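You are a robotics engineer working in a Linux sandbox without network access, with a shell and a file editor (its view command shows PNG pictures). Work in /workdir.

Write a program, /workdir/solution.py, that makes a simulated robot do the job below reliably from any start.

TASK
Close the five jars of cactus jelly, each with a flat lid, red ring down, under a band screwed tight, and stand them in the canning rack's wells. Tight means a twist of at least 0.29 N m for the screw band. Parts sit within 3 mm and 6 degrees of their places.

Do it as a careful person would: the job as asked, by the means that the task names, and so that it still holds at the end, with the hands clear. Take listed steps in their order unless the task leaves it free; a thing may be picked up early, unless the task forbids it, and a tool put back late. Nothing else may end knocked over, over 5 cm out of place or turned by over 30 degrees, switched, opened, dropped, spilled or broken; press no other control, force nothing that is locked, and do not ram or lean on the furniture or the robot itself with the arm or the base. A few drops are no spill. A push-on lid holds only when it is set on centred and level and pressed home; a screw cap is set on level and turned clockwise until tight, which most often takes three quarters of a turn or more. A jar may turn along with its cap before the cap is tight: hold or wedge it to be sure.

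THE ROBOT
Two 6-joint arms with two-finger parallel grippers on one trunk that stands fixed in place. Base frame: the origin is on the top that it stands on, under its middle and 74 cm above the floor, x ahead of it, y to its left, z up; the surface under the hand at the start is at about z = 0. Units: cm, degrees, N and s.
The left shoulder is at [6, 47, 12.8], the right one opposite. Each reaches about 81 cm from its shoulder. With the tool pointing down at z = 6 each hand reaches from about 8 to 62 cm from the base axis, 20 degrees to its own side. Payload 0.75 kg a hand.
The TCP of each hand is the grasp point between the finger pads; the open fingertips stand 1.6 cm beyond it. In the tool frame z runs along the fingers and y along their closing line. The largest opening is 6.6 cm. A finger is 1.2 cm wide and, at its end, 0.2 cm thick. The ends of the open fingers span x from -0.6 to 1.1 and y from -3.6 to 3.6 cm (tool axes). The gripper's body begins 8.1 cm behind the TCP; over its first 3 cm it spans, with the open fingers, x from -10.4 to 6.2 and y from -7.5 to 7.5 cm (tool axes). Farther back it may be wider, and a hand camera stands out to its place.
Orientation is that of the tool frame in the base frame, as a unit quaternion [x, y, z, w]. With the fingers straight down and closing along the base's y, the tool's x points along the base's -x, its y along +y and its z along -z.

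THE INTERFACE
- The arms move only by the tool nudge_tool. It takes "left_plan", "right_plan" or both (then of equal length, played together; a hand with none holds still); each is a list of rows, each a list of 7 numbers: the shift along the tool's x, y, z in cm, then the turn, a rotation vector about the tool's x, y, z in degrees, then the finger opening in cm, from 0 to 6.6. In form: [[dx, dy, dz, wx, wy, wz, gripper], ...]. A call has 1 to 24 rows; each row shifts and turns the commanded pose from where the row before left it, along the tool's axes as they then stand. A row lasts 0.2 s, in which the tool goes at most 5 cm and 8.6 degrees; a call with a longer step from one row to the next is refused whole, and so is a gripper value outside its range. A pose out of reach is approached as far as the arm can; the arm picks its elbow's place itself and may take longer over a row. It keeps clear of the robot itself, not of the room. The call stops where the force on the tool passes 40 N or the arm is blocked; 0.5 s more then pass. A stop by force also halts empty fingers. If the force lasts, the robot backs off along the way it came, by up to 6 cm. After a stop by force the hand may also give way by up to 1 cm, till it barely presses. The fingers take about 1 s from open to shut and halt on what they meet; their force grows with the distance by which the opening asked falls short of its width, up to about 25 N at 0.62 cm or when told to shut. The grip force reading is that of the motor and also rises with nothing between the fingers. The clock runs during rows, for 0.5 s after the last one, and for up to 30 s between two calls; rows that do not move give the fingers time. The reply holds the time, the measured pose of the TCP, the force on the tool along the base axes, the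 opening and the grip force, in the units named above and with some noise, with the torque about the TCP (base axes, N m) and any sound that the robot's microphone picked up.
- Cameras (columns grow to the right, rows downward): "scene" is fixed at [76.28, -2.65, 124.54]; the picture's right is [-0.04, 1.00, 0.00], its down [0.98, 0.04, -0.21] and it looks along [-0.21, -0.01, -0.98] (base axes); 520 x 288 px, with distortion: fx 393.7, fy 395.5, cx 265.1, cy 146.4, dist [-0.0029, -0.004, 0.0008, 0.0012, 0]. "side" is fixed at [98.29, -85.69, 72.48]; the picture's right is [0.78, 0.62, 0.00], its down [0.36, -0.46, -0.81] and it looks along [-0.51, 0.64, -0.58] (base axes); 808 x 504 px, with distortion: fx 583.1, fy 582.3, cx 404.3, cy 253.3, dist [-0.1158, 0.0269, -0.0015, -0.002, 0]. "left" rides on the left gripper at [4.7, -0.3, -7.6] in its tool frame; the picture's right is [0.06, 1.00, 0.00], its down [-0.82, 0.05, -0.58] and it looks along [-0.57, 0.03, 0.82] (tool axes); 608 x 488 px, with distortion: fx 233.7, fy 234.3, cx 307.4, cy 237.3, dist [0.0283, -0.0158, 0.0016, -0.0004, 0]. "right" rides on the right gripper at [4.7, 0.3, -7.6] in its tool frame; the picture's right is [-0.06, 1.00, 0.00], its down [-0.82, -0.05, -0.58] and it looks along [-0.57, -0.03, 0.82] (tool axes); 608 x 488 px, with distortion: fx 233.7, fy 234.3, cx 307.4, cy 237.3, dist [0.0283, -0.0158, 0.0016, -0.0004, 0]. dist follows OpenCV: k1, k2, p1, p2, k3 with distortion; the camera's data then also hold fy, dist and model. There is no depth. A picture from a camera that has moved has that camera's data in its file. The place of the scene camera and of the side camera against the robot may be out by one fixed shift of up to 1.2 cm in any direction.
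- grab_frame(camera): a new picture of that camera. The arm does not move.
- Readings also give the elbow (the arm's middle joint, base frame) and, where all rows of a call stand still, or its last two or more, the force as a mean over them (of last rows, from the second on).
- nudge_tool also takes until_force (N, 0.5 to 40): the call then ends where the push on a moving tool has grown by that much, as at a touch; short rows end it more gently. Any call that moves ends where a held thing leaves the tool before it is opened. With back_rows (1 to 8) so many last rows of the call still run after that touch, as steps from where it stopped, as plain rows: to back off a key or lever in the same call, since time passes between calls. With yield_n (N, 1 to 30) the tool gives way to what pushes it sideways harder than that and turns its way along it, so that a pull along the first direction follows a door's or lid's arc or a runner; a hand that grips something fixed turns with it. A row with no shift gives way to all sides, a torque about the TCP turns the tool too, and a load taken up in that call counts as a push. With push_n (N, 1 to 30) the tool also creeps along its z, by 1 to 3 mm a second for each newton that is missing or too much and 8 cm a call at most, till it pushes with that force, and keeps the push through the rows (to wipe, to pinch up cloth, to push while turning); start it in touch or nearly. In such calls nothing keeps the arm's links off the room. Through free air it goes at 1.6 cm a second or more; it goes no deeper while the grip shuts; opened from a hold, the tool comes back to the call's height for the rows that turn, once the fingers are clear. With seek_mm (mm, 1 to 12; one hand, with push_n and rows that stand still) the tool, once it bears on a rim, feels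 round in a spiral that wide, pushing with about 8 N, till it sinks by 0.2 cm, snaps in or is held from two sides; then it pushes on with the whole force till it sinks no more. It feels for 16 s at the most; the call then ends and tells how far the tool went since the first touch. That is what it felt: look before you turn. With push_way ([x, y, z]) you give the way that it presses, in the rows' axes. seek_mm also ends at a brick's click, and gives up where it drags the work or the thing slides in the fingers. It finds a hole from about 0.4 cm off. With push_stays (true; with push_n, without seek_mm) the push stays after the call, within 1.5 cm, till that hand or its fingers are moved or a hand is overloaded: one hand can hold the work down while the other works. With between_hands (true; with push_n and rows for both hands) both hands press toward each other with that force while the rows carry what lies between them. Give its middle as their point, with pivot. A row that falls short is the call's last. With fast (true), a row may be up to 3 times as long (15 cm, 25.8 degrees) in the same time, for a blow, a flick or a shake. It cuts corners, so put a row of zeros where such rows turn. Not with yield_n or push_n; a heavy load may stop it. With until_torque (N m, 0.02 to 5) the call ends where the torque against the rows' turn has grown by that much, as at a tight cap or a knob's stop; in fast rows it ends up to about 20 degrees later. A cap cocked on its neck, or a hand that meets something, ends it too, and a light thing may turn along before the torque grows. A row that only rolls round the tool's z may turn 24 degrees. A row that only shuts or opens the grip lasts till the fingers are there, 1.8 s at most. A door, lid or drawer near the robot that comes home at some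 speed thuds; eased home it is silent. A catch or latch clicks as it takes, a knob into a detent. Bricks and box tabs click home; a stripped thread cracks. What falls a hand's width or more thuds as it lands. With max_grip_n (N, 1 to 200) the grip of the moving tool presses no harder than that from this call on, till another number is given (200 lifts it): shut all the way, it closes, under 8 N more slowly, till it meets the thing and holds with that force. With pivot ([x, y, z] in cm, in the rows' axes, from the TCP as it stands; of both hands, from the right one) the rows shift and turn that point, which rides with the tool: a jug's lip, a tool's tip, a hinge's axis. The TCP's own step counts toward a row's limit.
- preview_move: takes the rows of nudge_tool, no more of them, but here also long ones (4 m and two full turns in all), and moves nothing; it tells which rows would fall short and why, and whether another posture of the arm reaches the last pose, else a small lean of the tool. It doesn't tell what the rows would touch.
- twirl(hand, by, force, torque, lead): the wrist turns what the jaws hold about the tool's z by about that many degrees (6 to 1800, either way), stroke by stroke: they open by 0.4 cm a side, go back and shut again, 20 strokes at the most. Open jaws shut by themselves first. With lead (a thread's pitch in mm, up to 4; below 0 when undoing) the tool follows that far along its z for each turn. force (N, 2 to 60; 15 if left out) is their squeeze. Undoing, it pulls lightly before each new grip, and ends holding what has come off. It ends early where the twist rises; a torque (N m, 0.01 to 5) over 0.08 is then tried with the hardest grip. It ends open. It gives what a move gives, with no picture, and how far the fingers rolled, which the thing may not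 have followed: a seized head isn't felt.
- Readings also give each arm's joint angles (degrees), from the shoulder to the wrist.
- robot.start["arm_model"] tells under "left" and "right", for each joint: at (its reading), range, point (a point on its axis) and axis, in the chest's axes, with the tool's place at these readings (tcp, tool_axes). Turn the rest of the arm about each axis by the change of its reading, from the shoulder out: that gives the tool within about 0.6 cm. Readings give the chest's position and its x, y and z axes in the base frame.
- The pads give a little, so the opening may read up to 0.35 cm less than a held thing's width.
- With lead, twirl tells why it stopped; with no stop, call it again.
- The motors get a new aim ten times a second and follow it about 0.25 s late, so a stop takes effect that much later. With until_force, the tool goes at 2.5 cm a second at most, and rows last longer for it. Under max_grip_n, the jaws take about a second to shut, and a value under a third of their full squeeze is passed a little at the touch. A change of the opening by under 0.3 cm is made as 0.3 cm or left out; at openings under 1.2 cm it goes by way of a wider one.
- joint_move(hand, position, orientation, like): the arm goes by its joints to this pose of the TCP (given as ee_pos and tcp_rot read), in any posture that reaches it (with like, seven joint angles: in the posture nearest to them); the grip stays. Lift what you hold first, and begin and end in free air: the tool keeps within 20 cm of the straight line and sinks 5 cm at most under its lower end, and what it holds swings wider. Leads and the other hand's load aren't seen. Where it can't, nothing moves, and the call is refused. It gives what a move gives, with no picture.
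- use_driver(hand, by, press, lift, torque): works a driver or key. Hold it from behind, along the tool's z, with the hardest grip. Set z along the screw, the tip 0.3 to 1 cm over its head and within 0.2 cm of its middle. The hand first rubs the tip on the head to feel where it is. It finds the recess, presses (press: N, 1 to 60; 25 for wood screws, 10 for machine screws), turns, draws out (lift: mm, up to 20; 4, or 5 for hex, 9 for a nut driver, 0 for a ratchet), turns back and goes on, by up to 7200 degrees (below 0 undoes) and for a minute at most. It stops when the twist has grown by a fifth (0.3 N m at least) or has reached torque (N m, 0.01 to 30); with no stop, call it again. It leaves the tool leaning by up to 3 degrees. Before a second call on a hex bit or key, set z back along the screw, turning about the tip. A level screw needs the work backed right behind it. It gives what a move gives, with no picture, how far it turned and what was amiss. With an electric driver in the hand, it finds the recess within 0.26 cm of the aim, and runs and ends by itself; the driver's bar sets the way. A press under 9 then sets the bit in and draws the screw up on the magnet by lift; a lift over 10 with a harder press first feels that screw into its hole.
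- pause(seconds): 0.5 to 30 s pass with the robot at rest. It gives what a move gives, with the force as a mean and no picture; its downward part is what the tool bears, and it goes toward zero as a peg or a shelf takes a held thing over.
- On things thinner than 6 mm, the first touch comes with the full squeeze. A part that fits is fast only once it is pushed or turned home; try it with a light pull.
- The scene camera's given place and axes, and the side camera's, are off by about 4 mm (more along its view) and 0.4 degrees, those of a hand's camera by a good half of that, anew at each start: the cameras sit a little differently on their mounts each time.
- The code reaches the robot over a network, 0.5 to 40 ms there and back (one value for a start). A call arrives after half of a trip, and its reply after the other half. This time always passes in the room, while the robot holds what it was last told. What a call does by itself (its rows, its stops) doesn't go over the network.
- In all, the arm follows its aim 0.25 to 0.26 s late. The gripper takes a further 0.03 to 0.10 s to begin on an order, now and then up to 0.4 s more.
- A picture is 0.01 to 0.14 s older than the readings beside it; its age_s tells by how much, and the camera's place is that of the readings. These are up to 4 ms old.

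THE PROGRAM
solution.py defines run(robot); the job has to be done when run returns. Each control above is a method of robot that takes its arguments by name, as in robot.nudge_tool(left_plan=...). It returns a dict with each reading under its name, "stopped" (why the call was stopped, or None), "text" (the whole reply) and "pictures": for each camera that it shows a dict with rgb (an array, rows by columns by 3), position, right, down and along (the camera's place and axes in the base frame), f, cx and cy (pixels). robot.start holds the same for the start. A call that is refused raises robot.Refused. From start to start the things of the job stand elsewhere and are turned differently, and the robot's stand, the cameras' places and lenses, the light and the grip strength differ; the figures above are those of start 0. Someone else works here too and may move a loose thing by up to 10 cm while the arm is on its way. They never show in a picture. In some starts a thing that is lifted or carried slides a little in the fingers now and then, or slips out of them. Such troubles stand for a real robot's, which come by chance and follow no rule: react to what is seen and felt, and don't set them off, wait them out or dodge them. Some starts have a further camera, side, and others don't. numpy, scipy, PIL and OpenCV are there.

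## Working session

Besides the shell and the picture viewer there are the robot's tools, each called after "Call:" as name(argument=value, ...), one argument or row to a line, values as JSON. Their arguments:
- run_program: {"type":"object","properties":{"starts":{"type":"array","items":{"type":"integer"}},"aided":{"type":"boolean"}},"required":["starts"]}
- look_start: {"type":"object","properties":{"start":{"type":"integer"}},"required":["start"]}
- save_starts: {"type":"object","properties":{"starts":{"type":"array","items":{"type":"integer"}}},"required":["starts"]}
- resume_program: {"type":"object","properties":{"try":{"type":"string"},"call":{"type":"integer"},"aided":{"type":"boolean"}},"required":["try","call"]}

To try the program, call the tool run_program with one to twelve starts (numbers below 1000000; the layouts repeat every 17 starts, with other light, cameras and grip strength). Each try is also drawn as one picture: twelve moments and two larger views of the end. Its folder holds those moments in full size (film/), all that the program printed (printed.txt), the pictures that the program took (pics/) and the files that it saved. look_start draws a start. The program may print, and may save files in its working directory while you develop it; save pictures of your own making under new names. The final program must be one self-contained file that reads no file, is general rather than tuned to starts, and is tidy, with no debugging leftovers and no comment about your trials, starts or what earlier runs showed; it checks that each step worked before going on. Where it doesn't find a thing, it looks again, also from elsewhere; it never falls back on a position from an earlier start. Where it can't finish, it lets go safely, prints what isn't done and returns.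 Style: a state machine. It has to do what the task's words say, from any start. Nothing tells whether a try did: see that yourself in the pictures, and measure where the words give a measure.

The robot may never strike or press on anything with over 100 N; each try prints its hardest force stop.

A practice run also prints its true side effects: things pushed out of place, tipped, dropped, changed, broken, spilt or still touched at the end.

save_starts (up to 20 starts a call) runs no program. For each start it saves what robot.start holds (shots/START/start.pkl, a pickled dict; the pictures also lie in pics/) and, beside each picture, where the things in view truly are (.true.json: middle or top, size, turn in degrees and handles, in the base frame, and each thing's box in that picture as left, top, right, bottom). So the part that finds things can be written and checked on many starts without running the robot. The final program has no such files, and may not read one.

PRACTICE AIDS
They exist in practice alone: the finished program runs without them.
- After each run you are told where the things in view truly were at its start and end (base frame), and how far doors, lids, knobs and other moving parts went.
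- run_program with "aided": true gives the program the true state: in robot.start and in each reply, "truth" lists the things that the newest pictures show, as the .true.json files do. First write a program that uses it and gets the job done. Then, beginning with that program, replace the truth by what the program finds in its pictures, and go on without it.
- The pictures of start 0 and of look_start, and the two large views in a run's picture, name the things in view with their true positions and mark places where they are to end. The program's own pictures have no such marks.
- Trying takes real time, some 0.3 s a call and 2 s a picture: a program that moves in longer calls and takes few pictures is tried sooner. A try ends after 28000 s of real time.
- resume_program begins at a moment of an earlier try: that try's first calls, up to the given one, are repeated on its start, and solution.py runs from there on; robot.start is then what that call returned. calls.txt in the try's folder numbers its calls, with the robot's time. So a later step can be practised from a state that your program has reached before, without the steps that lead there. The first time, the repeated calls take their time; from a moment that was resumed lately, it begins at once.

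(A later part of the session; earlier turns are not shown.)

```bash
cd /workdir; cat src/c_arm.py
```

```text
# ---------------------------------------------------------------- the arms

OPEN = 6.6
JOINTS = [0, 1, 3, 4, 5, 6]
BACKLASH = np.array([0.25, 0.2, 0.56, 0.1, 0.16, 0.33])
SOFTNESS = np.array([0.23, 0.23, 0.25, 0.0, 0.0, 0.0])  # degrees per N m
# How far off the readings may be: joint zeros (degrees), the arm's foot, the tool's place (cm) and its turn.
ERROR_SPREAD = np.array([1.5, 0.6, 0.6, 3.0, 3.0, 3.0, 1.0, 0.4, 0.5, 0.3, 0.3, 0.3, 0.4, 0.4, 0.4])


# The hand's bulk in the tool frame: rail, mount, camera and wrist, and one finger counted from its pad.
PALM = np.vstack([box((-2.5, 2.5), (-7.5, 7.5), (-8.1, -11.1)), box((-10.4, -6.0), (-2.2, 2.2), (-8.0, -12.0)),
                  box((3.2, 6.2), (-1.8, 1.8), (-7.6, -11.0)), box((-2.5, 2.5), (-2.5, 2.5), (-11.1, -22.5))])
FINGER = np.vstack([box((-2.0, 2.35), (0.75, 4.3), (-5.6, -8.0)), *(
    np.linspace(tip, root, 8) for tip, root in (([TIP_BACK, TIP_THICK, TIP_Z], [2.3, 3.3, -5.4]), ([TIP_BACK, 0, TIP_Z], [2.3, 0.7, -5.4]),
                                               ([TIP_FRONT, 0, TIP_Z], [-2.3, 0.6, -4.4]), ([TIP_FRONT, TIP_THICK, TIP_Z], [-2.3, 2.6, -5.4])))])
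# The links' undersides, from their joints: toward the next joint, along the joint's axis, and up.
UPPER_ARM = np.vstack([box((12.0, 30.0), (-2.2, 2.2), (-1.4, -1.4), 1.2), box((28.3, 28.3), (-4.7, 4.7), (-7.6, -1.4), 1.2)]) @ turn(EY, 11.3)
FOREARM = np.vstack([box((0.0, 6.0), (-5.1, 5.1), (-1.7, -1.7), 1.5), box((7.5, 30.0), (-2.4, 2.4), (-2.2, -2.2), 1.6)])
BERTH, LOW_BERTH = 2.0, 1.4  # the room that the arms like to keep round them, and what will do to keep a jar low
LEAST_BEND = 32.0  # a straighter elbow is hard to steer


class Link:
    """The robot and its newest readings."""

    def __init__(self, robot):
        self.robot, self.reading = robot, robot.start
        self.count = 0  # DEV
        self.truth = robot.start.get("truth")  # DEV

    def call(self, name, **arguments):
        self.count += 1  # DEV
        try:
            reply = getattr(self.robot, name)(**arguments)
        except self.robot.Refused as refusal:
            raise Trouble(f"the robot refused a call ({refusal})") from refusal
        if "left_ee_pos" in reply:
            self.reading = reply
        self.truth = reply.get("truth") or self.truth  # DEV
        return reply


class Linkage:
    """An arm's kinematics, and the errors of its readings as far as its camera has shown them."""

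    def __init__(self, start, hand):
        model, chest, origin = start["arm_model"][hand], np.array(start["chest axes"]).T, start["chest position"]
        self.zero, self.limits = np.array(model["at"])[JOINTS], np.array(model["range"])[JOINTS]
        self.points = np.array(model["point"])[JOINTS] @ chest.T + origin
        self.axes = unit(np.array(model["axis"])[JOINTS] @ chest.T)
        u, _, v = np.linalg.svd(chest @ np.array(model["tool_axes"]).T)
        self.tool = chest @ model["tcp"] + origin, u @ v
        self.error = np.zeros(len(ERROR_SPREAD))
        self.sightings = []

    def chain(self, q):
        """The tool's pose as it is read at these angles, and each joint's place and axis."""
        rotation, shift, points, axes = np.eye(3), np.zeros(3), [], []
        for point, axis, angle in zip(self.points, self.axes, q - self.zero):
            points.append(rotation @ point + shift)
            axes.append(rotation @ axis)
            joint = turn(axis, angle)
            rotation, shift = rotation @ joint, shift + rotation @ (point - joint @ point)
        return rotation @ self.tool[0] + shift, rotation @ self.tool[1], np.array(points), np.array(axes)

    def true_chain(self, q):
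        p, r, points, axes = self.chain(q + self.error[:6])
        foot, shift, twist = self.error[6:].reshape(3, 3)
        return p + foot + r @ shift, r @ to_matrix(twist), points + foot, axes

    @staticmethod
    def jacobian(point, points, axes):
        return np.vstack([cross(axes, point - points).T * RADIAN, axes.T])

    def angles(self, reading, hand):
        """The joint angles, refined by the finer readings of the tool and the elbow."""
        rough = np.array(reading[hand + "_joint angles"])[JOINTS]
        p, r, points, axes = self.chain(rough)
        elbow = self.jacobian(points[2], points, axes)[:3] * [1, 1, 0, 0, 0, 0]
        seen = Rotation.from_quat(reading[hand + "_tcp_rot"]).as_matrix()
        misfit = np.r_[reading[hand + "_ee_pos"] - p, to_vector(seen @ r.T), reading[hand + "_elbow"] - points[2]]
        weight = 1 / np.repeat([0.01, 0.04, 0.015, 0.04, 0.04], 3)
        rows = np.vstack([self.jacobian(p, points, axes), elbow, np.eye(6)]) * weight[:, None]
        return rough + np.linalg.lstsq(rows, np.r_[misfit, np.zeros(6)] * weight, rcond=None)[0]

    def solve(self, p, r, q, point=np.zeros(3)):
        """Angles near q for a true pose, and the miss. Where wrist or elbow get straight, it turns round the tool's point."""
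        q, goal = np.array(q, float), p + r @ point
        weight = np.array([120, 120, 120, 5, 5, 0.5])
        for _ in range(40):
            at, axes_now, points, axes = self.true_chain(q)
            at = at + axes_now @ point
            misfit = np.r_[goal - at, to_vector(r @ axes_now.T)]
            calm = np.eye(6)[3] * max(np.cos(q[4] * RADIAN), 0) ** 16 / 6
            bend = np.eye(6)[2] * 4.0 * (q[2] < LEAST_BEND)
            rows = np.vstack([self.jacobian(at, points, axes) * weight[:, None], calm, bend, 0.02 * np.eye(6)])
            step = np.linalg.lstsq(rows, np.r_[misfit * weight, -calm @ q, bend @ (LEAST_BEND - q), np.zeros(6)], rcond=None)[0]
            q = np.clip(q + step / max(1, np.abs(step).max() / 15), *(self.limits + [3, -3]).T)
            if np.abs(step).max() < 0.005:
                break
        return q, size(misfit * [1, 1, 1, 0.1, 0.1, 0.02])

    def calibrate(self):
        """Finds the errors under which all sightings of each part agree, with level tops at their places as far as known."""
        known = dict(sighting[1:3] for sighting in self.sightings)
        keys, count, places = list(known), len(self.error), {}
        expected, spread = np.concatenate(list(known.values())), np.tile([0.5, 0.5, 0.1], len(keys))
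        given = ~np.isnan(expected)
        for slack in (10.0, 4.0, 2.0, 2.0, 2.0):
            chains = {q: self.true_chain(np.array(q)) for q in {sighting[0] for sighting in self.sightings}}
            basis, rows, misfits = np.eye(count + 3 * len(keys)), [], []
            for q, key, _, eye, centre, normal in self.sightings:
                p, r, points, axes = chains[q]
                at, up, sight, column = p + r @ centre, r @ normal, r @ (centre - eye), count + 3 * keys.index(key)
                row, weight = np.zeros((5, len(basis))), np.eye(5) / 0.05
                row[:3, :count] = np.c_[self.jacobian(at, points, axes)[:3], np.eye(3), r, cross(r.T, at - p).T * RADIAN]
                row[3:, :count] = np.c_[cross(axes, up).T, np.zeros((3, 6)), cross(r.T, up).T][:2] * RADIAN
                row[:3, column:column + 3] = -np.eye(3)
                far = max(size(sight), 15)
                weight[:3, :3] = np.vstack([spokes(unit(sight), 4)[:2] / (0.0025 * far), unit(sight) / (0.0007 * far ** 2)])
                rows.append(weight @ row)
                misfits.append(weight @ np.r_[places.setdefault(key, at) - at, -up[:2]])
            rows = np.vstack([*rows, (basis[count:] / spread[:, None])[given]])
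            misfits = np.concatenate([*misfits, ((expected - np.concatenate([places[key] for key in keys])) / spread)[given]])
            weighted, prior = rows.T / (1 + (misfits / slack) ** 2), basis[:count] / ERROR_SPREAD[:, None]
            step = np.linalg.solve(weighted @ rows + prior.T @ prior, weighted @ misfits - prior.T @ (self.error / ERROR_SPREAD))
            self.error = self.error + step[:count]
            places = {key: places[key] + shift for key, shift in zip(keys, step[count:].reshape(-1, 3))}
        self.fitness = np.median(np.abs(misfits[:5 * len(self.sightings)].reshape(-1, 5)), 0)  # DEV
        return places


class Arm:
    """Moves one hand by true poses, making up for the joints' friction, and takes its pictures."""
    slipped = False  # DEV

    def __init__(self, link, hand, room):
        self.link, self.hand, self.room, self.model = link, hand, room, Linkage(link.robot.start, hand)
        self.shoulder, self.opening, self.load, self.held = self.model.points[1], OPEN, 0.0, None
        self.known, self.camera_errors = (None, None), []
        self.astray = self.slipped = False
        self.restart()

    def read(self, name):
        return np.array(self.link.reading[f"{self.hand}_{name}"])

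    @property
    def q(self):
        if self.known[0] is not self.link.reading:
            self.known = self.link.reading, self.model.angles(self.link.reading, self.hand)
        return self.known[1]

    @property
    def pose(self):
        return self.model.true_chain(self.q)[:2]

    @property
    def width(self):
        return float(self.read("gripper_width"))

    @property
    def carried(self):
        return self.held.moved(*self.pose)

    @property
    def gripping(self):
        return not self.slipped and self.width > max(self.opening + 0.08, 0.3)

    def touches(self, part):
        """Whether both fingers bear on a part that is given in the tool frame."""
        face = np.vstack([np.linspace([x, 0, TIP_Z], [1.9 * x - 0.5, 0.16, 0], 4) for x in (TIP_FRONT, 0.4, TIP_BACK)])
        return all(-1.3 < part.distance((face + EY * self.width / 2) * [1, side, 1]).min() < 0.35 for side in (1, -1))

    def hold(self, part, load=0.0):
        p, r = self.pose
        self.held, self.load, self.slipped = part.moved(-r.T @ p, r.T), load, False

    @contextmanager
    def unladen(self, opening=None):
        """For plans that are to leave what is held out of account, or need another opening."""
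        before = self.held, self.opening
        self.held, self.opening = None, self.opening if opening is None else opening
        try:
            yield
        finally:
            self.held, self.opening = before

    def restart(self):
        """After a stop the robot's command is where the tool stands."""
        self.command, self.bias, self.aim, self.anchor = self.model.chain(self.q)[:2], np.zeros(6), self.pose, PAD

    def facing(self, p):
        return bearing(np.asarray(p) - self.shoulder)

    def play(self, rows, **options):
        for first in range(0, len(rows), 24):
            plan = [[float(v) for v in row] for row in rows[first:first + 24]]
            reply = self.link.call("nudge_tool", **{self.hand + "_plan": plan}, **options)
            self.astray = self.astray or any("out of reach" in name for name in reply)
            if any("out of reach" in name for name in reply): print("  !", self.link.count, [v for k, v in reply.items() if "reach" in k])  # DEV
            if reply["stopped"]: print("  ! stop", self.link.count, [l for l in reply["text"].split("\n") if l.startswith(self.hand + "_") and l[len(self.hand) + 1] in "ecg" or ":" not in l[:22]], len(plan))  # DEV
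            if reply["stopped"]:
                self.slipped = self.slipped or "left the tool" in reply["stopped"]
                self.restart()
                raise Trouble(reply["stopped"].split(";")[0])

    def send(self, commands):
        """Commands one set of joint angles after the other."""
        rows = []
        for command in commands:
            (p0, r0), (p, r) = self.command, self.model.chain(command)[:2]
            spin = to_vector(r0.T @ r)
            n = int(max(1, np.ceil(size(p - p0) / 4.9), np.ceil(size(spin) / 8.5)))
            rows += [[*((r0 @ to_matrix(spin * i / n)).T @ (p - p0) / n), *(spin / n), self.opening] for i in range(n)]
            self.command = p, r
        self.play(rows)

    def lead(self, q, way, push=0.0):
        """How far the joints' command has to be ahead for them to move this way and push down with this force."""
        p, r, points, axes = self.model.chain(q)
        levers = [self.model.jacobian(at, points, axes)[2] / RADIAN / 100 for at in (p, points[2], points[4], p - 10 * r[:, 2])]
        torque = levers[0] * (self.load - push)
        burden = np.eye(6)[1] * (sum(levers[1:]) + 0.12 * torque)
        sag = 1.25 * burden + 0.9 * np.eye(6)[1] + SOFTNESS * torque * [1, 0.35, 1, 1, 1, 1]
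        return self.bias + sag + way * (BACKLASH + 0.5 * np.abs(burden))

    def track(self, path, learn=True):
        """Follows joint angles; each joint is led by its backlash, in the way that it is moving."""
        path = np.vstack([self.q, path])
        ways = np.clip(np.diff(path, axis=0) * (len(path) - 1) / 0.06, -1, 1)
        commands = [q + self.lead(q, way) for q, way in zip(path, np.vstack([ways[0], ways]))]
        self.send(commands[int(len(ways) == 1):])
        if learn:
            miss = path[-1] - self.q
            self.bias = np.clip(self.bias + (abs(ways[-1]) > 0.9) * np.where(abs(miss) > 0.25, 0.8, 0.5) * miss, -2.5, 2.5)

    def line(self, q, point, at, r, step, spin_step=6.0):
        """The postures that take a point of the tool from where it is in a posture straight to a place."""
        p0, r0 = self.model.true_chain(q)[:2]
        spin, first, path = to_vector(r0.T @ r), p0 + r0 @ point, []
        n = int(max(1, np.ceil(size(at - first) / step), np.ceil(size(spin) / spin_step)))
        for share in np.arange(1, n + 1) / n:
            axes = r0 @ to_matrix(spin * share)
            q, miss = self.model.solve(first + share * (at - first) - axes @ point, axes, q, point)
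            if miss > (1.2 if share == 1 else 2.0):
                raise Trouble(f"the {self.hand} hand does not reach {at.round()}")
            path.append(q)
        return path

    def put(self, point, at, r=None, step=2.0, spin_step=6.0, exact=None, learn=True):
        """Takes a point of the tool straight to a place, and to within exact cm if that is given."""
        r = self.aim[1] if r is None else r
        self.track(self.line(self.q, point, at, r, step, spin_step), learn)
        self.aim, self.anchor = (at - r @ point, r), point
        if exact:
            self.settle(point, exact)

    def room_along(self, point, poses, spare):
        """The least room and ease on straight lines from here through these places and attitudes."""
        path = [self.q]
        try:
            for at, r in poses:
                path += self.line(path[-1], point, at, r, 2.5, 8.0)
        except Trouble:
            return -np.inf
        return min(min(self.room_at(q, spare), self.ease(q)) for q in path[1:])

    def shift(self, by, **options):
        self.put(self.anchor, self.aim[0] + self.aim[1] @ self.anchor + by, **options)

    def settle(self, point, exact):
        """Trims the pose with as few joints as will do, since each joint that moves lands a little off."""
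        weight, before = 1 / np.repeat([0.03, 0.4], 3), np.inf
        for _ in range(5):
            p, r, points, axes = self.model.true_chain(self.q)
            goal_p, goal_r = self.model.true_chain(self.model.solve(*self.aim, self.q, point)[0])[:2]
            misfit = np.r_[goal_p + goal_r @ point - p - r @ point, to_vector(goal_r @ r.T)]
            if size(misfit[:3]) < exact and size(misfit[3:]) < 1 or size(misfit[:3]) > max(0.3, 0.85 * before):
                return
            before, choices = size(misfit[:3]), []
            for base, shoulder, elbow, roll in itertools.product((0, 1), repeat=4):
                rows = self.model.jacobian(p + r @ point, points, axes) * weight[:, None] * [base, shoulder, elbow, 1, 1, roll]
                step = np.linalg.solve(rows.T @ rows + 0.3 * np.eye(6), rows.T @ (misfit * weight))
                cost = size(rows @ step - misfit * weight) ** 2 + size(0.08 * rows) ** 2 + 0.3 * step @ step
                choices.append((cost, step))
            self.track([self.q + min(choices, key=lambda choice: choice[0])[1]])

    def posture(self, point, at, r, near=None):
        """Joint angles, with elbow and wrist both bent, that put a point of the tool at a place; None if there are none."""
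        if near is None:
            base = self.model.zero[0] + self.model.axes[0, 2] * (self.facing(at) - self.facing(self.model.tool[0]))
            near = [base, 10, 80, 0, max(90 - angle_between(r[:, 2], -UP), 45), 0]
        q, miss = self.model.solve(at - r @ point, r, near, point)
        return q if miss < 0.25 and q[4] > 8 else None

    @staticmethod
    def ease(q):
        """How far a posture is from a straight elbow, a straight wrist and the end of the roll, on the scale of room."""
        return min(0.1 * (q[2] - 28), 0.13 * (q[4] - 6), 0.1 * (169 - abs(q[5])))

    def bulk(self, q):
        """Points that fill the arm's links, the hand and what it holds."""
        p, r, points, axes = self.model.true_chain(q)
        finger, elbow = FINGER + [0, self.opening / 2, 0], points[2] + (self.shoulder - points[1]) / 2
        tool = np.vstack([PALM, finger, finger * [1, -1, 1], *([self.held.outline()] if self.held else [])])
        links = [start + shape @ np.array([unit(end - start), axes[1], cross(unit(end - start), axes[1])])
                 for start, end, shape in ((self.shoulder, elbow, UPPER_ARM), (elbow, points[4], FOREARM))]
        return np.vstack([p + tool @ r.T, *links])

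    def room_at(self, q, spare=()):
        if q is None:
            return -np.inf
        points, mount = self.bulk(q), Part("arm's foot", self.shoulder + 4 * UP)
        return min(self.room.distance(points, spare), mount.distance(points[:len(PALM)]).min())

    def raised(self, q, level):
        """The posture lifted till the hand is above a level, and drawn in as far as keeps the elbow bent and off the card."""
        (p, r), rise = self.model.true_chain(q)[:2], level - self.bulk(q)[:-len(UPPER_ARM) - len(FOREARM), 2].min()
        wanted, options = min(self.room.card_distance(self.bulk(q)) - 0.1, BERTH), [(-np.inf, q)]
        for pull in (0.0, 0.3, 0.6, 1.0) if rise > 0 else ():
            lifted = self.posture(np.zeros(3), p + rise * (UP - pull * heading(self.facing(p))), r, q)
            if lifted is not None:
                options.append((min(self.room.card_distance(self.bulk(lifted)), wanted) + min(self.ease(lifted) - 1, 0), lifted))
                if options[-1][0] == wanted:
                    break
        return max(options, key=lambda option: option[0])[1]

    def stages(self, q0, q1, step):
        """Into how many steps of this length the move between two postures falls."""
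        (p0, r0), (p1, r1) = self.model.true_chain(q0)[:2], self.model.true_chain(q1)[:2]
        spin = max(size(to_vector(r0.T @ r1)), np.abs(q1 - q0).max())
        return int(np.ceil(max(size(p1 - p0) / step, spin / (1.8 * step))))

    def between(self, a, b):
        return np.linspace(a, b, self.stages(a, b, 2.5) + 1)

    def detour(self, start, goal, spare):
        """A level way round what stands between two postures, nearer to the shoulder or farther out; None if there is none."""
        least, ways = min(LOW_BERTH, self.room_at(start, spare), self.room_at(goal, spare)) - 0.05, [(0.0, [start])]
        for q in np.linspace(start, goal, int(self.stages(start, goal, 9.0)) + 2)[1:]:
            (p, r), reached = self.model.true_chain(q)[:2], []
            stops = [goal] if np.allclose(q, goal) else [
                self.posture(PAD, p + r @ PAD - pull * heading(self.facing(p)), turn(UP, off) @ r, q)
                for pull, off in itertools.product(range(-9, 25, 3), (0, 22, -22))]
            for stop in stops:
                if stop is not None and self.ease(stop) > 0.3 and self.room_at(stop, spare) > least:
                    options = sorted(((cost + size(stop - way[-1]) ** 2, way) for cost, way in ways), key=lambda option: option[0])
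                    free = ((cost, [*way, stop]) for cost, way in options[:6]
                            if all(self.room_at(on, spare) > least for on in self.between(way[-1], stop)[1:-1]))
                    reached += itertools.islice(free, 1)
            ways = reached
            if not ways:
                return None
        return ways[0][1]

    def route(self, start, goal, spare):
        """The lowest way between two postures that has room, as the postures at its corners. Glass goes round rather than over."""
        routes = []
        for level, around in [(0.0, False), (4.0, False), (6.2, False), *[(6.2, True)] * bool(self.load),
                              *((level, False) for level in (9.0, 12.2, 13.2, 17.0, 22.0, 29.0))]:
            ends = [self.raised(start, level), self.raised(goal, level)]
            corners = [start, *(around and self.detour(*ends, spare) or ends), goal]
            gaps = np.array([self.room_at(q, spare) for a, b in zip(corners, corners[1:]) for q in self.between(a, b)])
            steps = 0.3 * np.arange(len(gaps)) - 0.3
            wanted = np.minimum(LOW_BERTH - 0.1 if self.load else BERTH, np.minimum(gaps[0] + steps, gaps[-1] + steps[::-1]) - 0.1 * around)
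            routes.append((np.min(gaps - wanted), corners))
            if routes[-1][0] >= 0:
                break
        spare_room, corners = max(routes, key=lambda route: route[0])
        if self.load: log("route", level, around, len(corners), "%.2f" % spare_room)  # DEV
        if spare_room < 0: print("  ! tight route", self.hand, round(spare_room, 2))  # DEV
        if spare_room < -BERTH:
            raise NoWay(f"there is no free way for the {self.hand} arm")
        return corners

    def travel(self, point, at, r, spare=(), exact=None):
        """Takes a point of the tool to a place, round what is in the way, starting and stopping gently."""
        goal = self.posture(point, at, r)
        if goal is None:
            raise Trouble(f"the {self.hand} hand does not reach {at.round()}")
        if self.astray:
            self.astray = False
            self.link.call("joint_move", hand=self.hand, position=self.read("ee_pos").tolist(),
                           orientation=self.read("tcp_rot").tolist(), like=self.read("joint angles").tolist())
            self.restart()
        corners = self.route(self.q, goal, spare)
        for a, b in zip(corners, corners[1:]):
            count = self.stages(a, b, 2.0 if self.load else 3.5)
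            stops = np.linspace(a, b, int(np.ceil(count / 19)) + 1)
            for first, last in zip(stops, stops[1:]):
                speeds = np.r_[0.3, 0.7, np.ones(int(np.ceil(count / (len(stops) - 1))) - 1), 0.6, 0.25]
                self.track(first + np.outer(np.cumsum(speeds) / speeds.sum(), last - first))
        self.aim, self.anchor = (at - r @ point, r), point
        if exact:
            self.settle(point, exact)

    def try_view(self, place, distance, pitch, roll=0.0, yaw=0.0, study_fingers=False):
        """A picture of a place from this distance; the hand leans and turns otherwise where it must."""
        aside = np.copysign(0.5 * distance + 1.5, -self.held.centre[1] - 1) if self.held else 0.0
        point = np.array([4.7 - 0.14 * distance, aside, 0.99 * distance - 7.6])
        for off, more in itertools.product((0, 20, -20), (0, 7, 14, -7, 21, 28, -14, 35, 42, -21)):
            r = attitude(self.facing(place) + yaw + off, pitch + more, roll)
            if self.room_at(self.posture(point, place, r)) > 0.5 * BERTH:
                with suppress(NoWay):
                    self.travel(point, place, r)
                    shot = self.look(study_fingers)
                    if self.held:
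                        shot.hide(self.carried.outline(), 4)
                    return shot

    def view(self, place, *pose, **options):
        shot = self.try_view(place, *pose, **options)
        if not shot:
            raise Trouble(f"the {self.hand} camera gets no view of {place.round()}")
        return shot

    def park(self):
        """Draws the hand back above the arm's own side of the top."""
        at = at_height(self.shoulder, 24.0) + 30.0 * EX
        if size(self.pose[0] - at) > 5:
            self.travel(PAD, at, attitude(0.0, 15.0))

    def fingers(self, *openings, force=200.0):
        self.opening = openings[-1]
        self.play([[0, 0, 0, 0, 0, 0, opening] for opening in openings], max_grip_n=force)
        return self.width

    def open(self):
        """The gripper leaves out small changes, so from a light grip it opens by way of a narrower aim."""
        for detour, force in (([], 200.0), ([OPEN - 0.5], 4.0), ([OPEN - 0.5], 200.0)):
            if self.opening < OPEN or self.width < OPEN - 0.06 or self.read("finger_force") > 2.5:
                self.fingers(*detour, OPEN, force=force)

    def let_go(self, opening=OPEN):
        self.held, self.load = None, 0.0
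        if opening < OPEN:
            self.fingers(opening)
        else:
            self.open()

    def withdraw(self):
        """Lifts the hand off whatever it was at."""
        p, r = self.aim = self.pose
        if not self.held:
            self.let_go(OPEN if self.opening > 3 else 2.6)
        if p[2] < 15 or self.room_at(self.q) < 1:
            ways = [[(p + r @ WAIST + 4.5 * UP, turn(r[:, 1], -more) @ r)] for more in (0, 5, 10)]
            way = max(ways, key=lambda way: min(self.room_along(WAIST, way, [self.room.rack, *self.room.parts]), 0.8))
            with suppress(Trouble):
                self.put(WAIST, *way[0], step=0.7, learn=False)

    def release(self):
        """The last resort: what is held is lowered till it touches, and let go."""
        with suppress(Trouble):
            if self.held:
                down = 2.0 * self.pose[1][2]
                self.play([[*-down, 0, 0, 0, self.opening]] * int(self.pose[0][2] / 2), until_force=15.0)
        with suppress(Trouble):
            self.let_go(OPEN if self.opening > 3 else 2.6)
            self.play([[0, 0, -2.0, 0, 0, 0, self.opening]] * 3)

    def look(self, study_fingers=False):
        """A picture of the hand camera, placed in the true frame."""
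        shot = Shot(self.link.call("grab_frame", camera=self.hand)["pictures"][self.hand])
        p, r = self.model.chain(self.q)[:2]
        shot.move(-r.T @ p, r.T)
        shot.q = self.q
        if study_fingers:
            self.camera_errors.append(camera_error(shot, *finger_edges(self.width), (14, 9, 5, 3, 2)))
        best = sorted(self.camera_errors, key=lambda error: -error[2])[:5]
        shot.origin = shot.origin + (np.median([error[0] for error in best], 0) if best else 0)
        shot.hide_fingers(np.zeros(3), np.eye(3), self.width)
        shot.tool = np.zeros(3), np.eye(3)
        self.place(shot)
        keep(self, shot)  # DEV
        return shot

    def place(self, shot):
        """Puts a shot where the newest calibration has it."""
        (p0, r0), (p, r) = shot.tool, self.model.true_chain(shot.q)[:2]
        shot.move(p - r @ r0.T @ p0, r @ r0.T)
        shot.tool = p, r

    def note(self, shot, key, place, seen):
        p, r = shot.tool
        self.model.sightings.append((tuple(shot.q), key, place, (shot.origin - p) @ r, (seen.centre - p) @ r, seen.normal @ r))
```

```bash
cd /workdir; grep -n -i "stop" runs/134_start282/calls.txt | head; head -5 runs/134_start282/calls.txt; ls runs/134_start282; ls runs/134_start282/pics | wc -l; ls runs/134_start282/pics | tail -80 | tr '\n' ' '; cat dv.sh; cat src/z_dev.py; cat w/cs.py
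```

```text
1 3.5 s nudge_tool
2 6.9 s nudge_tool
3 6.9 s grab_frame
4 9.9 s nudge_tool
5 9.9 s grab_frame
calls.txt
film
film.png
pics
printed.txt
solution.py
290
691_left.json 691_left.png 693_left.json 693_left.png 696_left.json 696_left.png 698_left.json 698_left.png 700_left.json 700_left.png 705_left.json 705_left.png 709_left.json 709_left.png 719_left.json 719_left.png 725_left.json 725_left.png 728_left.json 728_left.png 751_left.json 751_left.png 754_left.json 754_left.png 781_left.json 781_left.png 783_left.json 783_left.png 786_left.json 786_left.png 789_left.json 789_left.png 791_left.json 791_left.png 821_left.json 821_left.png 825_right.json 825_right.png 830_right.json 830_right.png 835_right.json 835_right.png 864_right.json 864_right.png 866_right.json 866_right.png 868_right.json 868_right.png 872_right.json 872_right.png 883_right.json 883_right.png 895_right.json 895_right.png 906_left.json 906_left.png 908_left.json 908_left.png 917_left.json 917_left.png 924_left.json 924_left.png 938_left.json 938_left.png 940_left.json 940_left.png 946_left.json 946_left.png 952_left.json 952_left.png 956_left.json 956_left.png 962_left.json 962_left.png 967_left.json 967_left.png 994_left.json 994_left.png 997_left.json 997_left.png #!/bin/bash
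# dv.sh [resume-run call] [STOP] [extra code] : writes the development stub
cat > /workdir/solution.py <<EOT
import sys; sys.path.insert(0,'/workdir')
import lib
from lib import *
lib.RESUME=$([ -n "$1" ] && [ "$1" != - ] && echo "('$1',$2)" || echo None)
lib.STOP=${3:-None}
$(printf "%b" "$4")
def run(robot):
    try: lib.dev_run(robot)
    except SystemExit: pass
EOT
cd /workdir && python -c "import runpy; runpy.run_path(\"solution.py\"); print(\"stub ok\")"
import pickle, time, glob as _glob  # DEV
np.set_printoptions(precision=2, suppress=True, linewidth=200)  # DEV
RESUME, STOP, T0, LINK, SHOTS = None, None, time.time(), [None], []  # DEV
NAMES = {"lid": "flat lid", "band": "screw band", "jar": "jelly jar", "closed jar": "screw band", "lying jar": "jelly jar", "lying closed jar": "jelly jar"}  # DEV
def log(*a):  # DEV
    with open("log.txt", "a") as f: _print(LINK[0].count if LINK[0] else 0, *a, file=f)  # DEV
import builtins; _print = builtins.print  # DEV
def print(*a):  # DEV
    log(*a)  # DEV
    if not str(a[0]).startswith("  !"): _print(LINK[0].count if LINK[0] else 0, *a)  # DEV
def keep(arm, shot):  # DEV
    SHOTS.append((arm.link.count, arm.hand, shot.origin, shot.axes, shot.tool, shot.q, arm.width, shot.focal, shot.middle, shot.dist, arm.held and (arm.held.kind, arm.held.centre, arm.held.normal)))  # DEV
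    pickle.dump(SHOTS, open("shots.pkl", "wb"))  # DEV
def nearest_true(link, name, at):  # DEV
    return min([t for t in link.truth or [] if t["name"] == name], key=lambda t: size(np.array(t["centre"]) - at), default=None)  # DEV
def tell(job, tag, part, fresh=False):  # DEV
    text = ""  # DEV
    if fresh and job.link.truth: job.link.call("grab_frame", camera="scene")  # DEV
    mid = part.centre - part.normal * {"lid": 0.18, "band": 0.83, "jar": 4.8, "lying jar": 4.8, "lying closed jar": 5.22, "closed jar": 0.83}[part.kind]  # DEV
    t = nearest_true(job.link, NAMES[part.kind], mid)  # DEV
    if t: text = "| true %s d %s tilt %s" % (t["centre"], mid - t["centre"], t["tilt"])  # DEV
    log(tag, part.kind, part.centre, "lean %.1f q %.2f %.2f" % (part.lean, part.quality, part.shown), text)  # DEV
def angles(stroke):  # DEV
    link = stroke.arm.link  # DEV
    if not link.truth or not WATCH: return ""  # DEV
    link.call("grab_frame", camera="side" if "side" in WATCH else "scene")  # DEV
    j, b = nearest_true(link, "jelly jar", stroke.centre), nearest_true(link, "screw band", stroke.centre)  # DEV
    return "jar %s %s band %s %s" % (j["centre"], j["yaw"], b["centre"], b["yaw"])  # DEV
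WATCH = ""  # DEV
def checkpoint(job, state):  # DEV
    LINK[0] = job.link  # DEV
    name = getattr(state, "func", state).__name__  # DEV
    log("==", name, "t %.0f real %.0f" % (job.link.reading["t"], time.time() - T0))  # DEV
    robot, reading = job.link.robot, job.link.reading  # DEV
    plays = [a.__dict__.pop("play", None) for a in (job.left, job.right)]  # DEV
    job.link.robot, job.link.reading = None, {k: v for k, v in reading.items() if k != "pictures"}  # DEV
    known = [a.known for a in (job.left, job.right)]  # DEV
    job.left.known = job.right.known = (None, None)  # DEV
    pickle.dump((job, state), open("state_%d.pkl" % job.link.count, "wb"))  # DEV
    job.link.robot, job.link.reading = robot, reading  # DEV
    for a, play in zip((job.left, job.right), plays): a.__dict__.update({"play": play} if play else {})  # DEV
    if STOP and STOP(job, name): raise SystemExit  # DEV
COLD = None  # DEV
def cold_run(robot):  # DEV
    class First: start = pickle.load(open("/workdir/shots/%d/start.pkl" % COLD[0], "rb"))  # DEV
    job = Job(First)  # DEV
    job.link.robot, LINK[0] = robot, job.link  # DEV
    job.link.call("pause", seconds=0.5)  # DEV
    for arm in job.arms: arm.restart()  # DEV
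    job.link.call("grab_frame", camera="scene")  # DEV
    job.work = Work(np.array(nearest_true(job.link, "jelly jar", COLD[1])["centre"]) + 4.8 * UP); job.room.parts.append(job.work); job.work.lost = COLD[2]  # DEV
    job.run(job.survey)  # DEV
def dev_run(robot):  # DEV
    if COLD: return cold_run(robot)  # DEV
    if not RESUME: return run(robot)  # DEV
    job, state = pickle.load(open(sorted(_glob.glob("/workdir/runs/%s*/state_%d.pkl" % RESUME))[0], "rb"))  # DEV
    job.link.robot, job.link.truth = robot, robot.start.get("truth")  # DEV
    if not hasattr(job, "feel"): job.feel = Feel(); job.feel.twists = job.free_twists  # DEV
    if job.work and not hasattr(job.work, "twists"): job.work.twists, job.work.wedged = [], False  # DEV
    job.__dict__.setdefault("pushed_from", [])  # DEV
    if EDIT: state = EDIT(job) or state  # DEV
    job.run(state)  # DEV
EDIT, HALT, PROBES = None, False, None  # DEV
def trace(job, arm, kind):  # DEV
    inner = arm.play  # DEV
    def play(rows, **options):  # DEV
        inner(rows, **options)  # DEV
        F, (p, r) = arm.read("contact_force"), arm.pose  # DEV
        job.link.call("grab_frame", camera=arm.hand)  # DEV
        t = nearest_true(job.link, NAMES[kind], p)  # DEV
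        log("   ~ corner", p + r @ HEEL, "F", F, "w", arm.width, arm.read("finger_force"), "rows", len(rows), t and (t["centre"], t["tilt"]), [u["centre"] for u in job.link.truth if "rack" in u["name"]])  # DEV
    arm.play = play  # DEV
import sys,cv2,numpy as np,glob
run,cols,z=sys.argv[1],int(sys.argv[2]),float(sys.argv[3])
ims=[]
for n in sys.argv[4].split(','):
    f=glob.glob('runs/%s/pics/%03d_*.png'%(run,int(n)))[0]
    im=cv2.imread(f); im=cv2.resize(im,(int(608*z),int(488*z)),interpolation=cv2.INTER_AREA)
    cv2.putText(im,f.split('/')[-1],(3,14),0,0.5,(0,255,0),1); ims.append(im)
while len(ims)%cols: ims.append(ims[0]*0)
cv2.imwrite('w/a.png',np.vstack([np.hstack(ims[i:i+cols]) for i in range(0,len(ims),cols)]))
```

```bash
cd /workdir; grep -n -i "stop" runs/134_start286/calls.txt | head -20; ls runs/134_start286/pics | tail -60 | tr '\n' ' '; cat src/e_room.py; cat src/a_base.py
```

```text
774_left.json 774_left.png 776_left.json 776_left.png 779_left.json 779_left.png 781_left.json 781_left.png 812_left.json 812_left.png 814_left.json 814_left.png 817_right.json 817_right.png 820_right.json 820_right.png 836_right.json 836_right.png 842_right.json 842_right.png 853_left.json 853_left.png 855_left.json 855_left.png 865_left.json 865_left.png 869_left.json 869_left.png 880_left.json 880_left.png 882_left.json 882_left.png 891_left.json 891_left.png 895_left.json 895_left.png 900_left.json 900_left.png 903_left.json 903_left.png 909_left.json 909_left.png 915_left.json 915_left.png 921_left.json 921_left.png 949_left.json 949_left.png 953_left.json 953_left.png 977_left.json 977_left.png 979_left.json 979_left.png 981_left.json 981_left.png 988_left.json 988_left.png 991_left.json 991_left.png 

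# ---------------------------------------------------------------- the fixtures

CARD_SIZE, CARD_LEAN = (30.4, 42.0), 28.0
MAT_SIZE, MAT_TOP = (32.8, 40.2), 1.0
BOARD_SIZE = (33.0, 27.6)
RACK_RADIUS, RACK_FLOOR = 12.3, 0.8
WELLS, WELL_CIRCLE, WELL_HEIGHT = 5, 8.33, 3.65


class Spot:
    """Where a fixture stands and how it is turned."""

    def __init__(self, x, y, yaw=0.0, quality=0.0):
        self.origin, self.yaw, self.axes, self.quality = np.array([x, y, 0.0]), yaw, turn(UP, yaw), quality

    def world(self, points):
        return np.asarray(points, float) @ self.axes.T + self.origin

    def local(self, points):
        return (np.asarray(points, float) - self.origin) @ self.axes

    def inside(self, point, extent):
        """How far a point lies inside the fixture's edge."""
        return float(np.min(np.array(extent) / 2 - np.abs(self.local(point)[:2])))


def frame_outline(length, width):
    """Points round a rectangle and the outward way at each."""
    run = np.linspace(-0.46, 0.46, 16)[:, None]
    sides = [(sign * a * depth / 2 + run * b * breadth, sign * a + 0 * run)
             for a, b, depth, breadth in ((EX, EY, length, width), (EY, EX, width, length)) for sign in (1, -1)]
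    return np.vstack([side[0] for side in sides]), np.vstack([side[1] for side in sides])


def outline(name):
    if name == "rack":
        return RACK_RADIUS * spokes(UP, 48) + RACK_FLOOR * UP, spokes(UP, 48)
    if name == "card":
        points, outward = frame_outline(*CARD_SIZE)
        lean, low = turn(EY, 90 - CARD_LEAN), points[:, 0] > -0.15 * CARD_SIZE[0]
        return (points[low] - CARD_SIZE[0] / 2 * EX) @ lean.T, outward[low] @ lean.T
    points, outward = frame_outline(*(MAT_SIZE if name == "mat" else BOARD_SIZE))
    return points + MAT_TOP * UP, outward


def fit_outline(shot, name, middle, spans):
    """Finds a pale fixture on the wooden top, by the step in colour round it; spans are x, y and turn."""
    points, outward = outline(name)
    r, g, b = np.moveaxis(cv2.GaussianBlur(shot.image, (0, 0), 0.8), 2, 0)
    warmth = np.where((r + g + b > 130) & (shot.clear > 0), (r - b + 2 * (r - g)) / (r + g + b + 30), np.nan)
    best, spans = np.array(middle, float), np.array(spans, float)
    for step in (1.2, 0.4, 0.15):
        steps = np.array([step, step, 2.5 * step])
        xs, ys, yaws = (at + gap * np.arange(-(span // gap), span // gap + 1) for at, span, gap in zip(best, spans, steps))
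        places, found = np.array(list(itertools.product(xs, ys, [0.0])))[:, None], []
        for yaw in yaws:
            inner, outer = (shot.pick(warmth, shot.project(places + (points + side * (0.3 + step / 2) * outward) @ turn(UP, yaw).T))
                            for side in (-1, 1))
            score = np.mean(np.tanh(np.nan_to_num(outer - inner) / 0.05), 1)
            found.append((score.max(), *places[score.argmax(), 0, :2], yaw))
        quality, *best = max(found)
        spans = np.minimum(spans, 1.5 * steps)
    return Spot(*best, quality)


def wells_of(rack):
    return [rack.world(WELL_CIRCLE * heading(72.0 * k) + WELL_HEIGHT * UP) for k in range(WELLS)]


def find_rack(shot, guess, span):
    """The rack's place by its plate, and its turn by its rings; of the five like turns, the nearest to the guess."""
    x, y = fit_outline(shot, "rack", (*guess.origin[:2], 0.0), (span, span, 0.0)).origin[:2]
    shifts = np.array(list(itertools.product(range(-6, 7, 2), repeat=2)))

    def rings_show(rack):
        drawn = [edge_pixels(shot, edge, well, UP, 40)[1:3] for well in wells_of(rack) for edge in EDGES["well"]]
        pixels, outward = np.concatenate(drawn, axis=1)
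        strength = np.maximum(shot.edge_strength(pixels[:, None] + shifts, outward, GREY, 0, 1.4), 0)
        return np.sum(shot.shows(pixels[:, None] + shifts) * strength / (strength + 4), 0).max()

    return max((Spot(x, y, guess.yaw + yaw) for yaw in np.arange(-36, 36, 1.5)), key=rings_show)


def wells_in(shot, rack, numbers=range(WELLS)):
    """The rings that a picture shows well, by their numbers."""
    seen = {k: locate(shot, "well", wells_of(rack)[k], UP, 0.8, 0.5, 1.0) for k in numbers}
    return {k: well for k, well in seen.items() if well.quality > 0.38 and well.shown > 0.5}


def rack_through(centres, weights, guess):
    """The rack whose wells lie nearest to these centres; a single well leaves its turn as guessed."""
    numbers = list(centres)
    given = np.array([centres[k][:2] for k in numbers])

    def misfit(x):
        gaps = (np.array(wells_of(Spot(*x)))[numbers, :2] - given) * np.array(weights)[:, None]
        return np.r_[gaps.ravel(), 0.02 * (x[2] - guess.yaw)]

    return Spot(*least_squares(misfit, [*guess.origin[:2], guess.yaw], loss="soft_l1", f_scale=0.06).x)


class Room:
    """The fixtures and the loose parts as they were last seen."""

    def __init__(self):
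        self.parts = []
        self.card = self.mat = self.board = self.rack = self.scene_pose = None

    def fit(self, scene, feet):
        """Finds the fixtures. The plates under the arms' feet tell where the scene camera truly is."""
        self.card = fit_outline(scene, "card", (28, -5, 0), (14, 16, 24))
        masked = scene.copy()
        self.hide_card(masked)
        errors = [camera_error(masked, *plate_edges(feet), (7, 7, 5, 3, 2, 1.5), most_roll) for most_roll in (0.0, 1.0)]
        shift, roll, _ = max(errors, key=lambda error: error[2])
        log("scene", shift, roll, _)  # DEV
        scene.origin, scene.axes = self.scene_pose = scene.origin + shift, scene.axes @ turn(scene.axes[2], roll).T
        self.card = fit_outline(scene, "card", (*self.card.origin[:2], self.card.yaw), (2.5, 2.5, 3))
        self.mat = fit_outline(scene, "mat", (52, 28, 0), (14, 14, 15))
        self.board = fit_outline(scene, "board", (52, -40, 0), (14, 14, 15))
        self.rack = self.rack_in(scene)

    def refit(self, scene):
        """Finds the mat and the board again. What lies on one that has been shifted has gone along with it."""
        for name, extent in (("mat", MAT_SIZE), ("board", BOARD_SIZE)):
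            before = getattr(self, name)
            now = fit_outline(scene, name, (*before.origin[:2], before.yaw), (4, 4, 9))
            log("refit", name, now.origin - before.origin, now.yaw - before.yaw, now.quality, before.quality)  # DEV
            if apart(now.origin, before.origin) + 0.4 * abs(now.yaw - before.yaw) > 0.7:
                for part in self.parts:
                    if before.inside(part.middle, extent) > 0:
                        part.centre = now.world(before.local(part.centre))
                setattr(self, name, now)

    def rack_in(self, scene):
        scene.origin, scene.axes = self.scene_pose
        return fit_outline(scene, "rack", (50, -5, 0), (20, 20, 0))

    def floor(self, point):
        """The height of the surface under a point."""
        if max(self.mat.inside(point, MAT_SIZE), self.board.inside(point, BOARD_SIZE)) > 0:
            return MAT_TOP
        return RACK_FLOOR if apart(point, self.rack.origin) < RACK_RADIUS else 0.0

    def support(self, top):
        """The height of what a jar with this top stands on: the surface under it, or the rack's rings."""
        perched = apart(top, self.rack.origin) < RACK_RADIUS and top[2] > WELL_HEIGHT + BULK["jar"][1] - 0.8
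        return WELL_HEIGHT + 0.2 if perched else self.floor(top)

    def overhang(self, part):
        """How far a part reaches beyond the mat and the board, where the top may end."""
        brink = max(self.mat.origin[0] + MAT_SIZE[0] / 2, self.board.origin[0] + BOARD_SIZE[0] / 2)
        return max(part.middle[0] + BULK[part.kind][0] - brink, 0.0)

    def card_distance(self, points):
        half = np.array([*CARD_SIZE, 1.0]) / 2
        return beyond(np.abs(self.card.local(points) @ turn(EY, 90 - CARD_LEAN) + half * [1, 0, 1]) - half).min()

    def distance(self, points, spare=()):
        """The least distance of these points from the card, the rack and the parts, but for the spared ones."""
        card = self.card_distance(points)
        solids = [part for part in self.parts if part not in spare]
        if self.rack not in spare and points[:, 2].min() < WELL_HEIGHT + 3:
            solids += [Part("plate", self.rack.origin + RACK_FLOOR * UP), *(Part("well", well + 0.2 * UP) for well in wells_of(self.rack))]
        return float(min([card, 5 * card, *(solid.distance(points).min() for solid in solids)]))

    def hide_card(self, shot):
        """Its drawings of bands and jars are not to be taken for parts."""
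        face = box((-CARD_SIZE[0], 0), np.array([-0.5, 0.5]) * CARD_SIZE[1], (0, 0))
        shot.hide_ahead(self.card.world(face @ turn(EY, 90 - CARD_LEAN).T), 2)

    def of_kind(self, *kinds):
        return [part for part in self.parts if part.kind in kinds]

    def at(self, part):
        """What is now known to be in a part's place."""
        return next((known for known in self.of_kind(part.kind) if apart(known.centre, part.centre) < 3.5), part)

    def forget(self, *parts):
        self.parts = [part for part in self.parts if part not in parts]

    def learn(self, part):
        """Takes note of a part, in place of whatever was known to be there."""
        self.forget(*[known for known in self.parts if apart(known.middle, part.middle) < 3.5])
        self.parts.append(part)
        return part
import copy
import itertools
from contextlib import contextmanager, suppress
from functools import cache, partial

import cv2
import numpy as np
from scipy.optimize import least_squares
from scipy.spatial.transform import Rotation

RADIAN = np.pi / 180
UP = np.array([0.0, 0.0, 1.0])
EX, EY = np.array([1.0, 0.0, 0.0]), np.array([0.0, 1.0, 0.0])


# ---------------------------------------------------------------- geometry

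def unit(v):
    return v / np.maximum(np.linalg.norm(v, axis=-1, keepdims=True), 1e-9)


def size(v):
    return float(np.linalg.norm(v))


def cross(a, b):
    return a[..., [1, 2, 0]] * b[..., [2, 0, 1]] - a[..., [2, 0, 1]] * b[..., [1, 2, 0]]


def turn(axis, degrees):
    x, y, z = axis
    skew = np.array([[0, -z, y], [z, 0, -x], [-y, x, 0]], float)
    a = np.radians(degrees)
    return np.eye(3) + np.sin(a) * skew + (1 - np.cos(a)) * skew @ skew


def to_matrix(vector):
    return turn(unit(np.asarray(vector, float)), size(vector))


def to_vector(matrix):
    return Rotation.from_matrix(matrix).as_rotvec(degrees=True)


def angle_between(a, b):
    return float(np.degrees(np.arctan2(size(cross(a, b)), np.dot(a, b))))


def swing(a, b):
    """The shortest rotation that takes direction a to direction b."""
    return turn(unit(cross(a, b)), angle_between(a, b))


def heading(degrees):
    return turn(UP, degrees)[:, 0]


def bearing(v):
    return float(np.degrees(np.arctan2(v[1], v[0])))


def wrap(degrees):
    return (degrees + 180.0) % 360.0 - 180.0


def at_height(p, z):
    return np.array([p[0], p[1], z], float)


def apart(a, b):
    """Distance seen from above."""
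    return size(np.asarray(a)[:2] - np.asarray(b)[:2])


def attitude(yaw, pitch=0.0, roll=0.0):
    """Tool axes: fingers down, swung toward the heading yaw by pitch, rolled about themselves."""
    return turn(UP, yaw) @ turn(EY, 180.0 - pitch) @ turn(UP, roll)


def spokes(normal, count):
    a = unit(cross(normal, EY if abs(normal[1]) < 0.9 else EX))
    t = np.linspace(0, 2 * np.pi, count, endpoint=False)[:, None]
    return np.cos(t) * a + np.sin(t) * cross(normal, a)


def box(xs, ys, zs, step=2.5):
    """Points that fill a box."""
    return np.array(list(itertools.product(*(np.linspace(a, b, int(np.ceil(abs(b - a) / step)) + 1) for a, b in (xs, ys, zs)))))


class Trouble(Exception):
    """A step did not work as it should."""


class NoWay(Trouble):
    """A move was not begun, since something stands in its way."""
```

```bash
cd /workdir; sed -n 895,984p runs/134_start286/calls.txt | awk '{printf "%s:%s:%s ", $1,$2,substr($4,1,5)} END {print ""}'; ls runs/134_start286/pics/*.png | sed 's/.*\///' | sort -n | tail -22 | tr '\n' ' '; echo; sed -n 985,1115p runs/134_start282/calls.txt | awk '{printf "%s:%s:%s ", $1,$2,substr($4,1,5)} END {print ""}'; ls runs/134_start282/pics/*.png | sed 's/.*\///' | sort -n | tail -22 | tr '\n' ' '; cat runs/134_start286/pics/991_left.json
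```

```text
895:1359.5:nudge 896:1360.2:nudge 897:1361.6:nudge 898:1363.1:nudge 899:1364.7:nudge 900:1366.2:nudge 901:1367.8:nudge 902:1369.3:nudge 903:1370.9:nudge 904:1372.4:nudge 905:1374.0:nudge 906:1375.5:nudge 907:1377.1:nudge 908:1378.7:nudge 909:1380.2:nudge 910:1381.8:nudge 911:1383.3:nudge 912:1384.8:nudge 913:1386.4:nudge 914:1388.0:nudge 915:1389.2:nudge 916:1391.6:nudge 917:1391.7:grab_ 918:1393.3:nudge 919:1393.4:grab_ 920:1399.4:nudge 921:1399.4:grab_ 922:1403.0:nudge 923:1406.3:nudge 924:1407.1:nudge 925:1407.8:nudge 926:1408.6:nudge 927:1408.6:grab_ 928:1410.5:nudge 929:1411.2:nudge 930:1411.3:grab_ 931:1413.5:nudge 932:1414.2:nudge 933:1415.0:nudge 934:1415.8:nudge 935:1416.5:nudge 936:1417.3:nudge 937:1418.0:nudge 938:1418.8:nudge 939:1419.5:nudge 940:1420.3:nudge 941:1422.4:nudge 942:1423.4:nudge 943:1425.5:nudge 944:1430.6:nudge 945:1435.4:nudge 946:1440.1:nudge 947:1442.1:nudge 948:1442.8:nudge 949:1445.9:nudge 950:1446.6:nudge 951:1447.4:nudge 952:1450.7:nudge 953:1452.3:nudge 954:1453.5:nudge 955:1454.2:nudge 956:1457.6:nudge 957:1459.0:nudge 958:1460.3:nudge 959:1462.1:nudge 960:1464.0:nudge 961:1465.4:nudge 962:1467.5:nudge 963:1468.9:nudge 964:1471.0:nudge 965:1472.3:nudge 966:1474.4:nudge 967:1476.6:nudge 968:1478.3:nudge 969:1479.7:nudge 970:1481.7:nudge 971:1483.1:nudge 972:1485.1:nudge 973:1486.5:nudge 974:1488.5:nudge 975:1490.7:nudge 976:1494.9:nudge 977:1496.2:nudge 978:1501.1:nudge 979:1502.5:nudge 980:1507.3:nudge 981:1509.6:nudge 982:1510.3:nudge 983:1511.5:nudge 984:1512.6:nudge 
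836_right.png 842_right.png 853_left.png 855_left.png 865_left.png 869_left.png 880_left.png 882_left.png 891_left.png 895_left.png 900_left.png 903_left.png 909_left.png 915_left.png 921_left.png 949_left.png 953_left.png 977_left.png 979_left.png 981_left.png 988_left.png 991_left.png 
985:1499.9:nudge 986:1502.1:nudge 987:1504.4:nudge 988:1506.7:nudge 989:1509.1:nudge 990:1511.6:nudge 991:1514.5:nudge 992:1517.2:nudge 993:1519.0:nudge 994:1519.9:nudge 995:1520.6:nudge 996:1521.4:nudge 997:1522.1:nudge 998:1522.8:nudge 999:1525.2:nudge 1000:1526.7:nudge 1001:1527.4:nudge 1002:1529.8:nudge 1003:1531.1:nudge 1004:1532.7:nudge 1005:1534.9:nudge 1006:1539.8:nudge 1007:1541.2:nudge 1008:1546.7:nudge 1009:1548.8:nudge 1010:1554.1:nudge 1011:1555.5:nudge 1012:1557.4:nudge 1013:1558.7:nudge 1014:1561.0:nudge 1015:1565.0:nudge 1016:1568.9:nudge 1017:1572.8:nudge 1018:1574.6:nudge 1019:1575.9:nudge 1020:1577.4:nudge 1021:1578.2:nudge 1022:1579.7:nudge 1023:1581.0:nudge 1024:1581.8:nudge 1025:1583.1:nudge 1026:1585.0:nudge 1027:1586.0:nudge 1028:1586.9:nudge 1029:1589.0:nudge 1030:1591.7:nudge 1031:1593.2:nudge 1032:1594.0:nudge 1033:1594.7:nudge 1034:1596.3:nudge 1035:1597.1:nudge 1036:1599.1:nudge 1037:1600.0:nudge 1038:1600.7:nudge 1039:1602.0:nudge 1040:1603.8:nudge 1041:1604.7:nudge 1042:1605.4:nudge 1043:1607.7:nudge 1044:1610.4:nudge 1045:1611.9:nudge 1046:1613.6:nudge 1047:1614.3:nudge 1048:1615.9:nudge 1049:1616.6:nudge 1050:1617.5:nudge 1051:1618.3:nudge 1052:1619.6:nudge 1053:1621.3:nudge 1054:1622.5:nudge 1055:1623.2:nudge 1056:1625.3:nudge 1057:1628.0:nudge 1058:1629.5:nudge 1059:1631.3:nudge 1060:1632.0:nudge 1061:1634.1:nudge 1062:1635.2:nudge 1063:1636.0:nudge 1064:1637.0:nudge 1065:1637.7:nudge 1066:1638.4:nudge 1067:1639.2:nudge 1068:1640.5:nudge 1069:1642.4:nudge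 1070:1643.3:nudge 1071:1644.3:nudge 1072:1646.4:nudge 1073:1649.1:nudge 1074:1650.7:nudge 1075:1652.4:nudge 1076:1653.1:nudge 1077:1655.2:nudge 1078:1656.3:nudge 1079:1657.2:nudge 1080:1658.7:nudge 1081:1660.6:nudge 1082:1661.5:nudge 1083:1662.5:nudge 1084:1664.6:nudge 1085:1667.3:nudge 1086:1668.9:nudge 1087:1670.4:nudge 1088:1671.1:nudge 1089:1672.7:nudge 1090:1673.8:nudge 1091:1674.6:nudge 1092:1675.3:nudge 1093:1676.0:nudge 1094:1676.8:nudge 1095:1678.1:nudge 1096:1680.0:nudge 1097:1681.0:nudge 1098:1681.9:nudge 1099:1684.0:nudge 1100:1686.7:nudge 1101:1688.4:nudge 1102:1689.1:nudge 1103:1690.6:nudge 1104:1691.4:nudge 1105:1693.4:nudge 1106:1694.6:nudge 1107:1695.3:nudge 1108:1696.6:nudge 1109:1698.7:nudge 1110:1699.6:nudge 1111:1700.4:nudge 1112:1704.8:nudge 1113:1706.0:nudge 1114:1707.1:nudge 1115:1708.2:nudge 
868_right.png 872_right.png 883_right.png 895_right.png 906_left.png 908_left.png 917_left.png 924_left.png 938_left.png 940_left.png 946_left.png 952_left.png 956_left.png 962_left.png 967_left.png 994_left.png 997_left.png 1026_left.png 1028_left.png 1030_left.png 1033_left.png 1036_left.png {"position": [33.78, 11.0, 14.11], "right": [0.3156, 0.9486, 0.0244], "down": [-0.2801, 0.0685, 0.9575], "along": [0.9066, -0.309, 0.2873], "f": 233.7, "cx": 307.4, "cy": 237.3, "fy": 234.3, "dist": [0.0283, -0.0158, 0.0016, -0.0004, 0], "model": "radial", "age_s": 0.032}
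```

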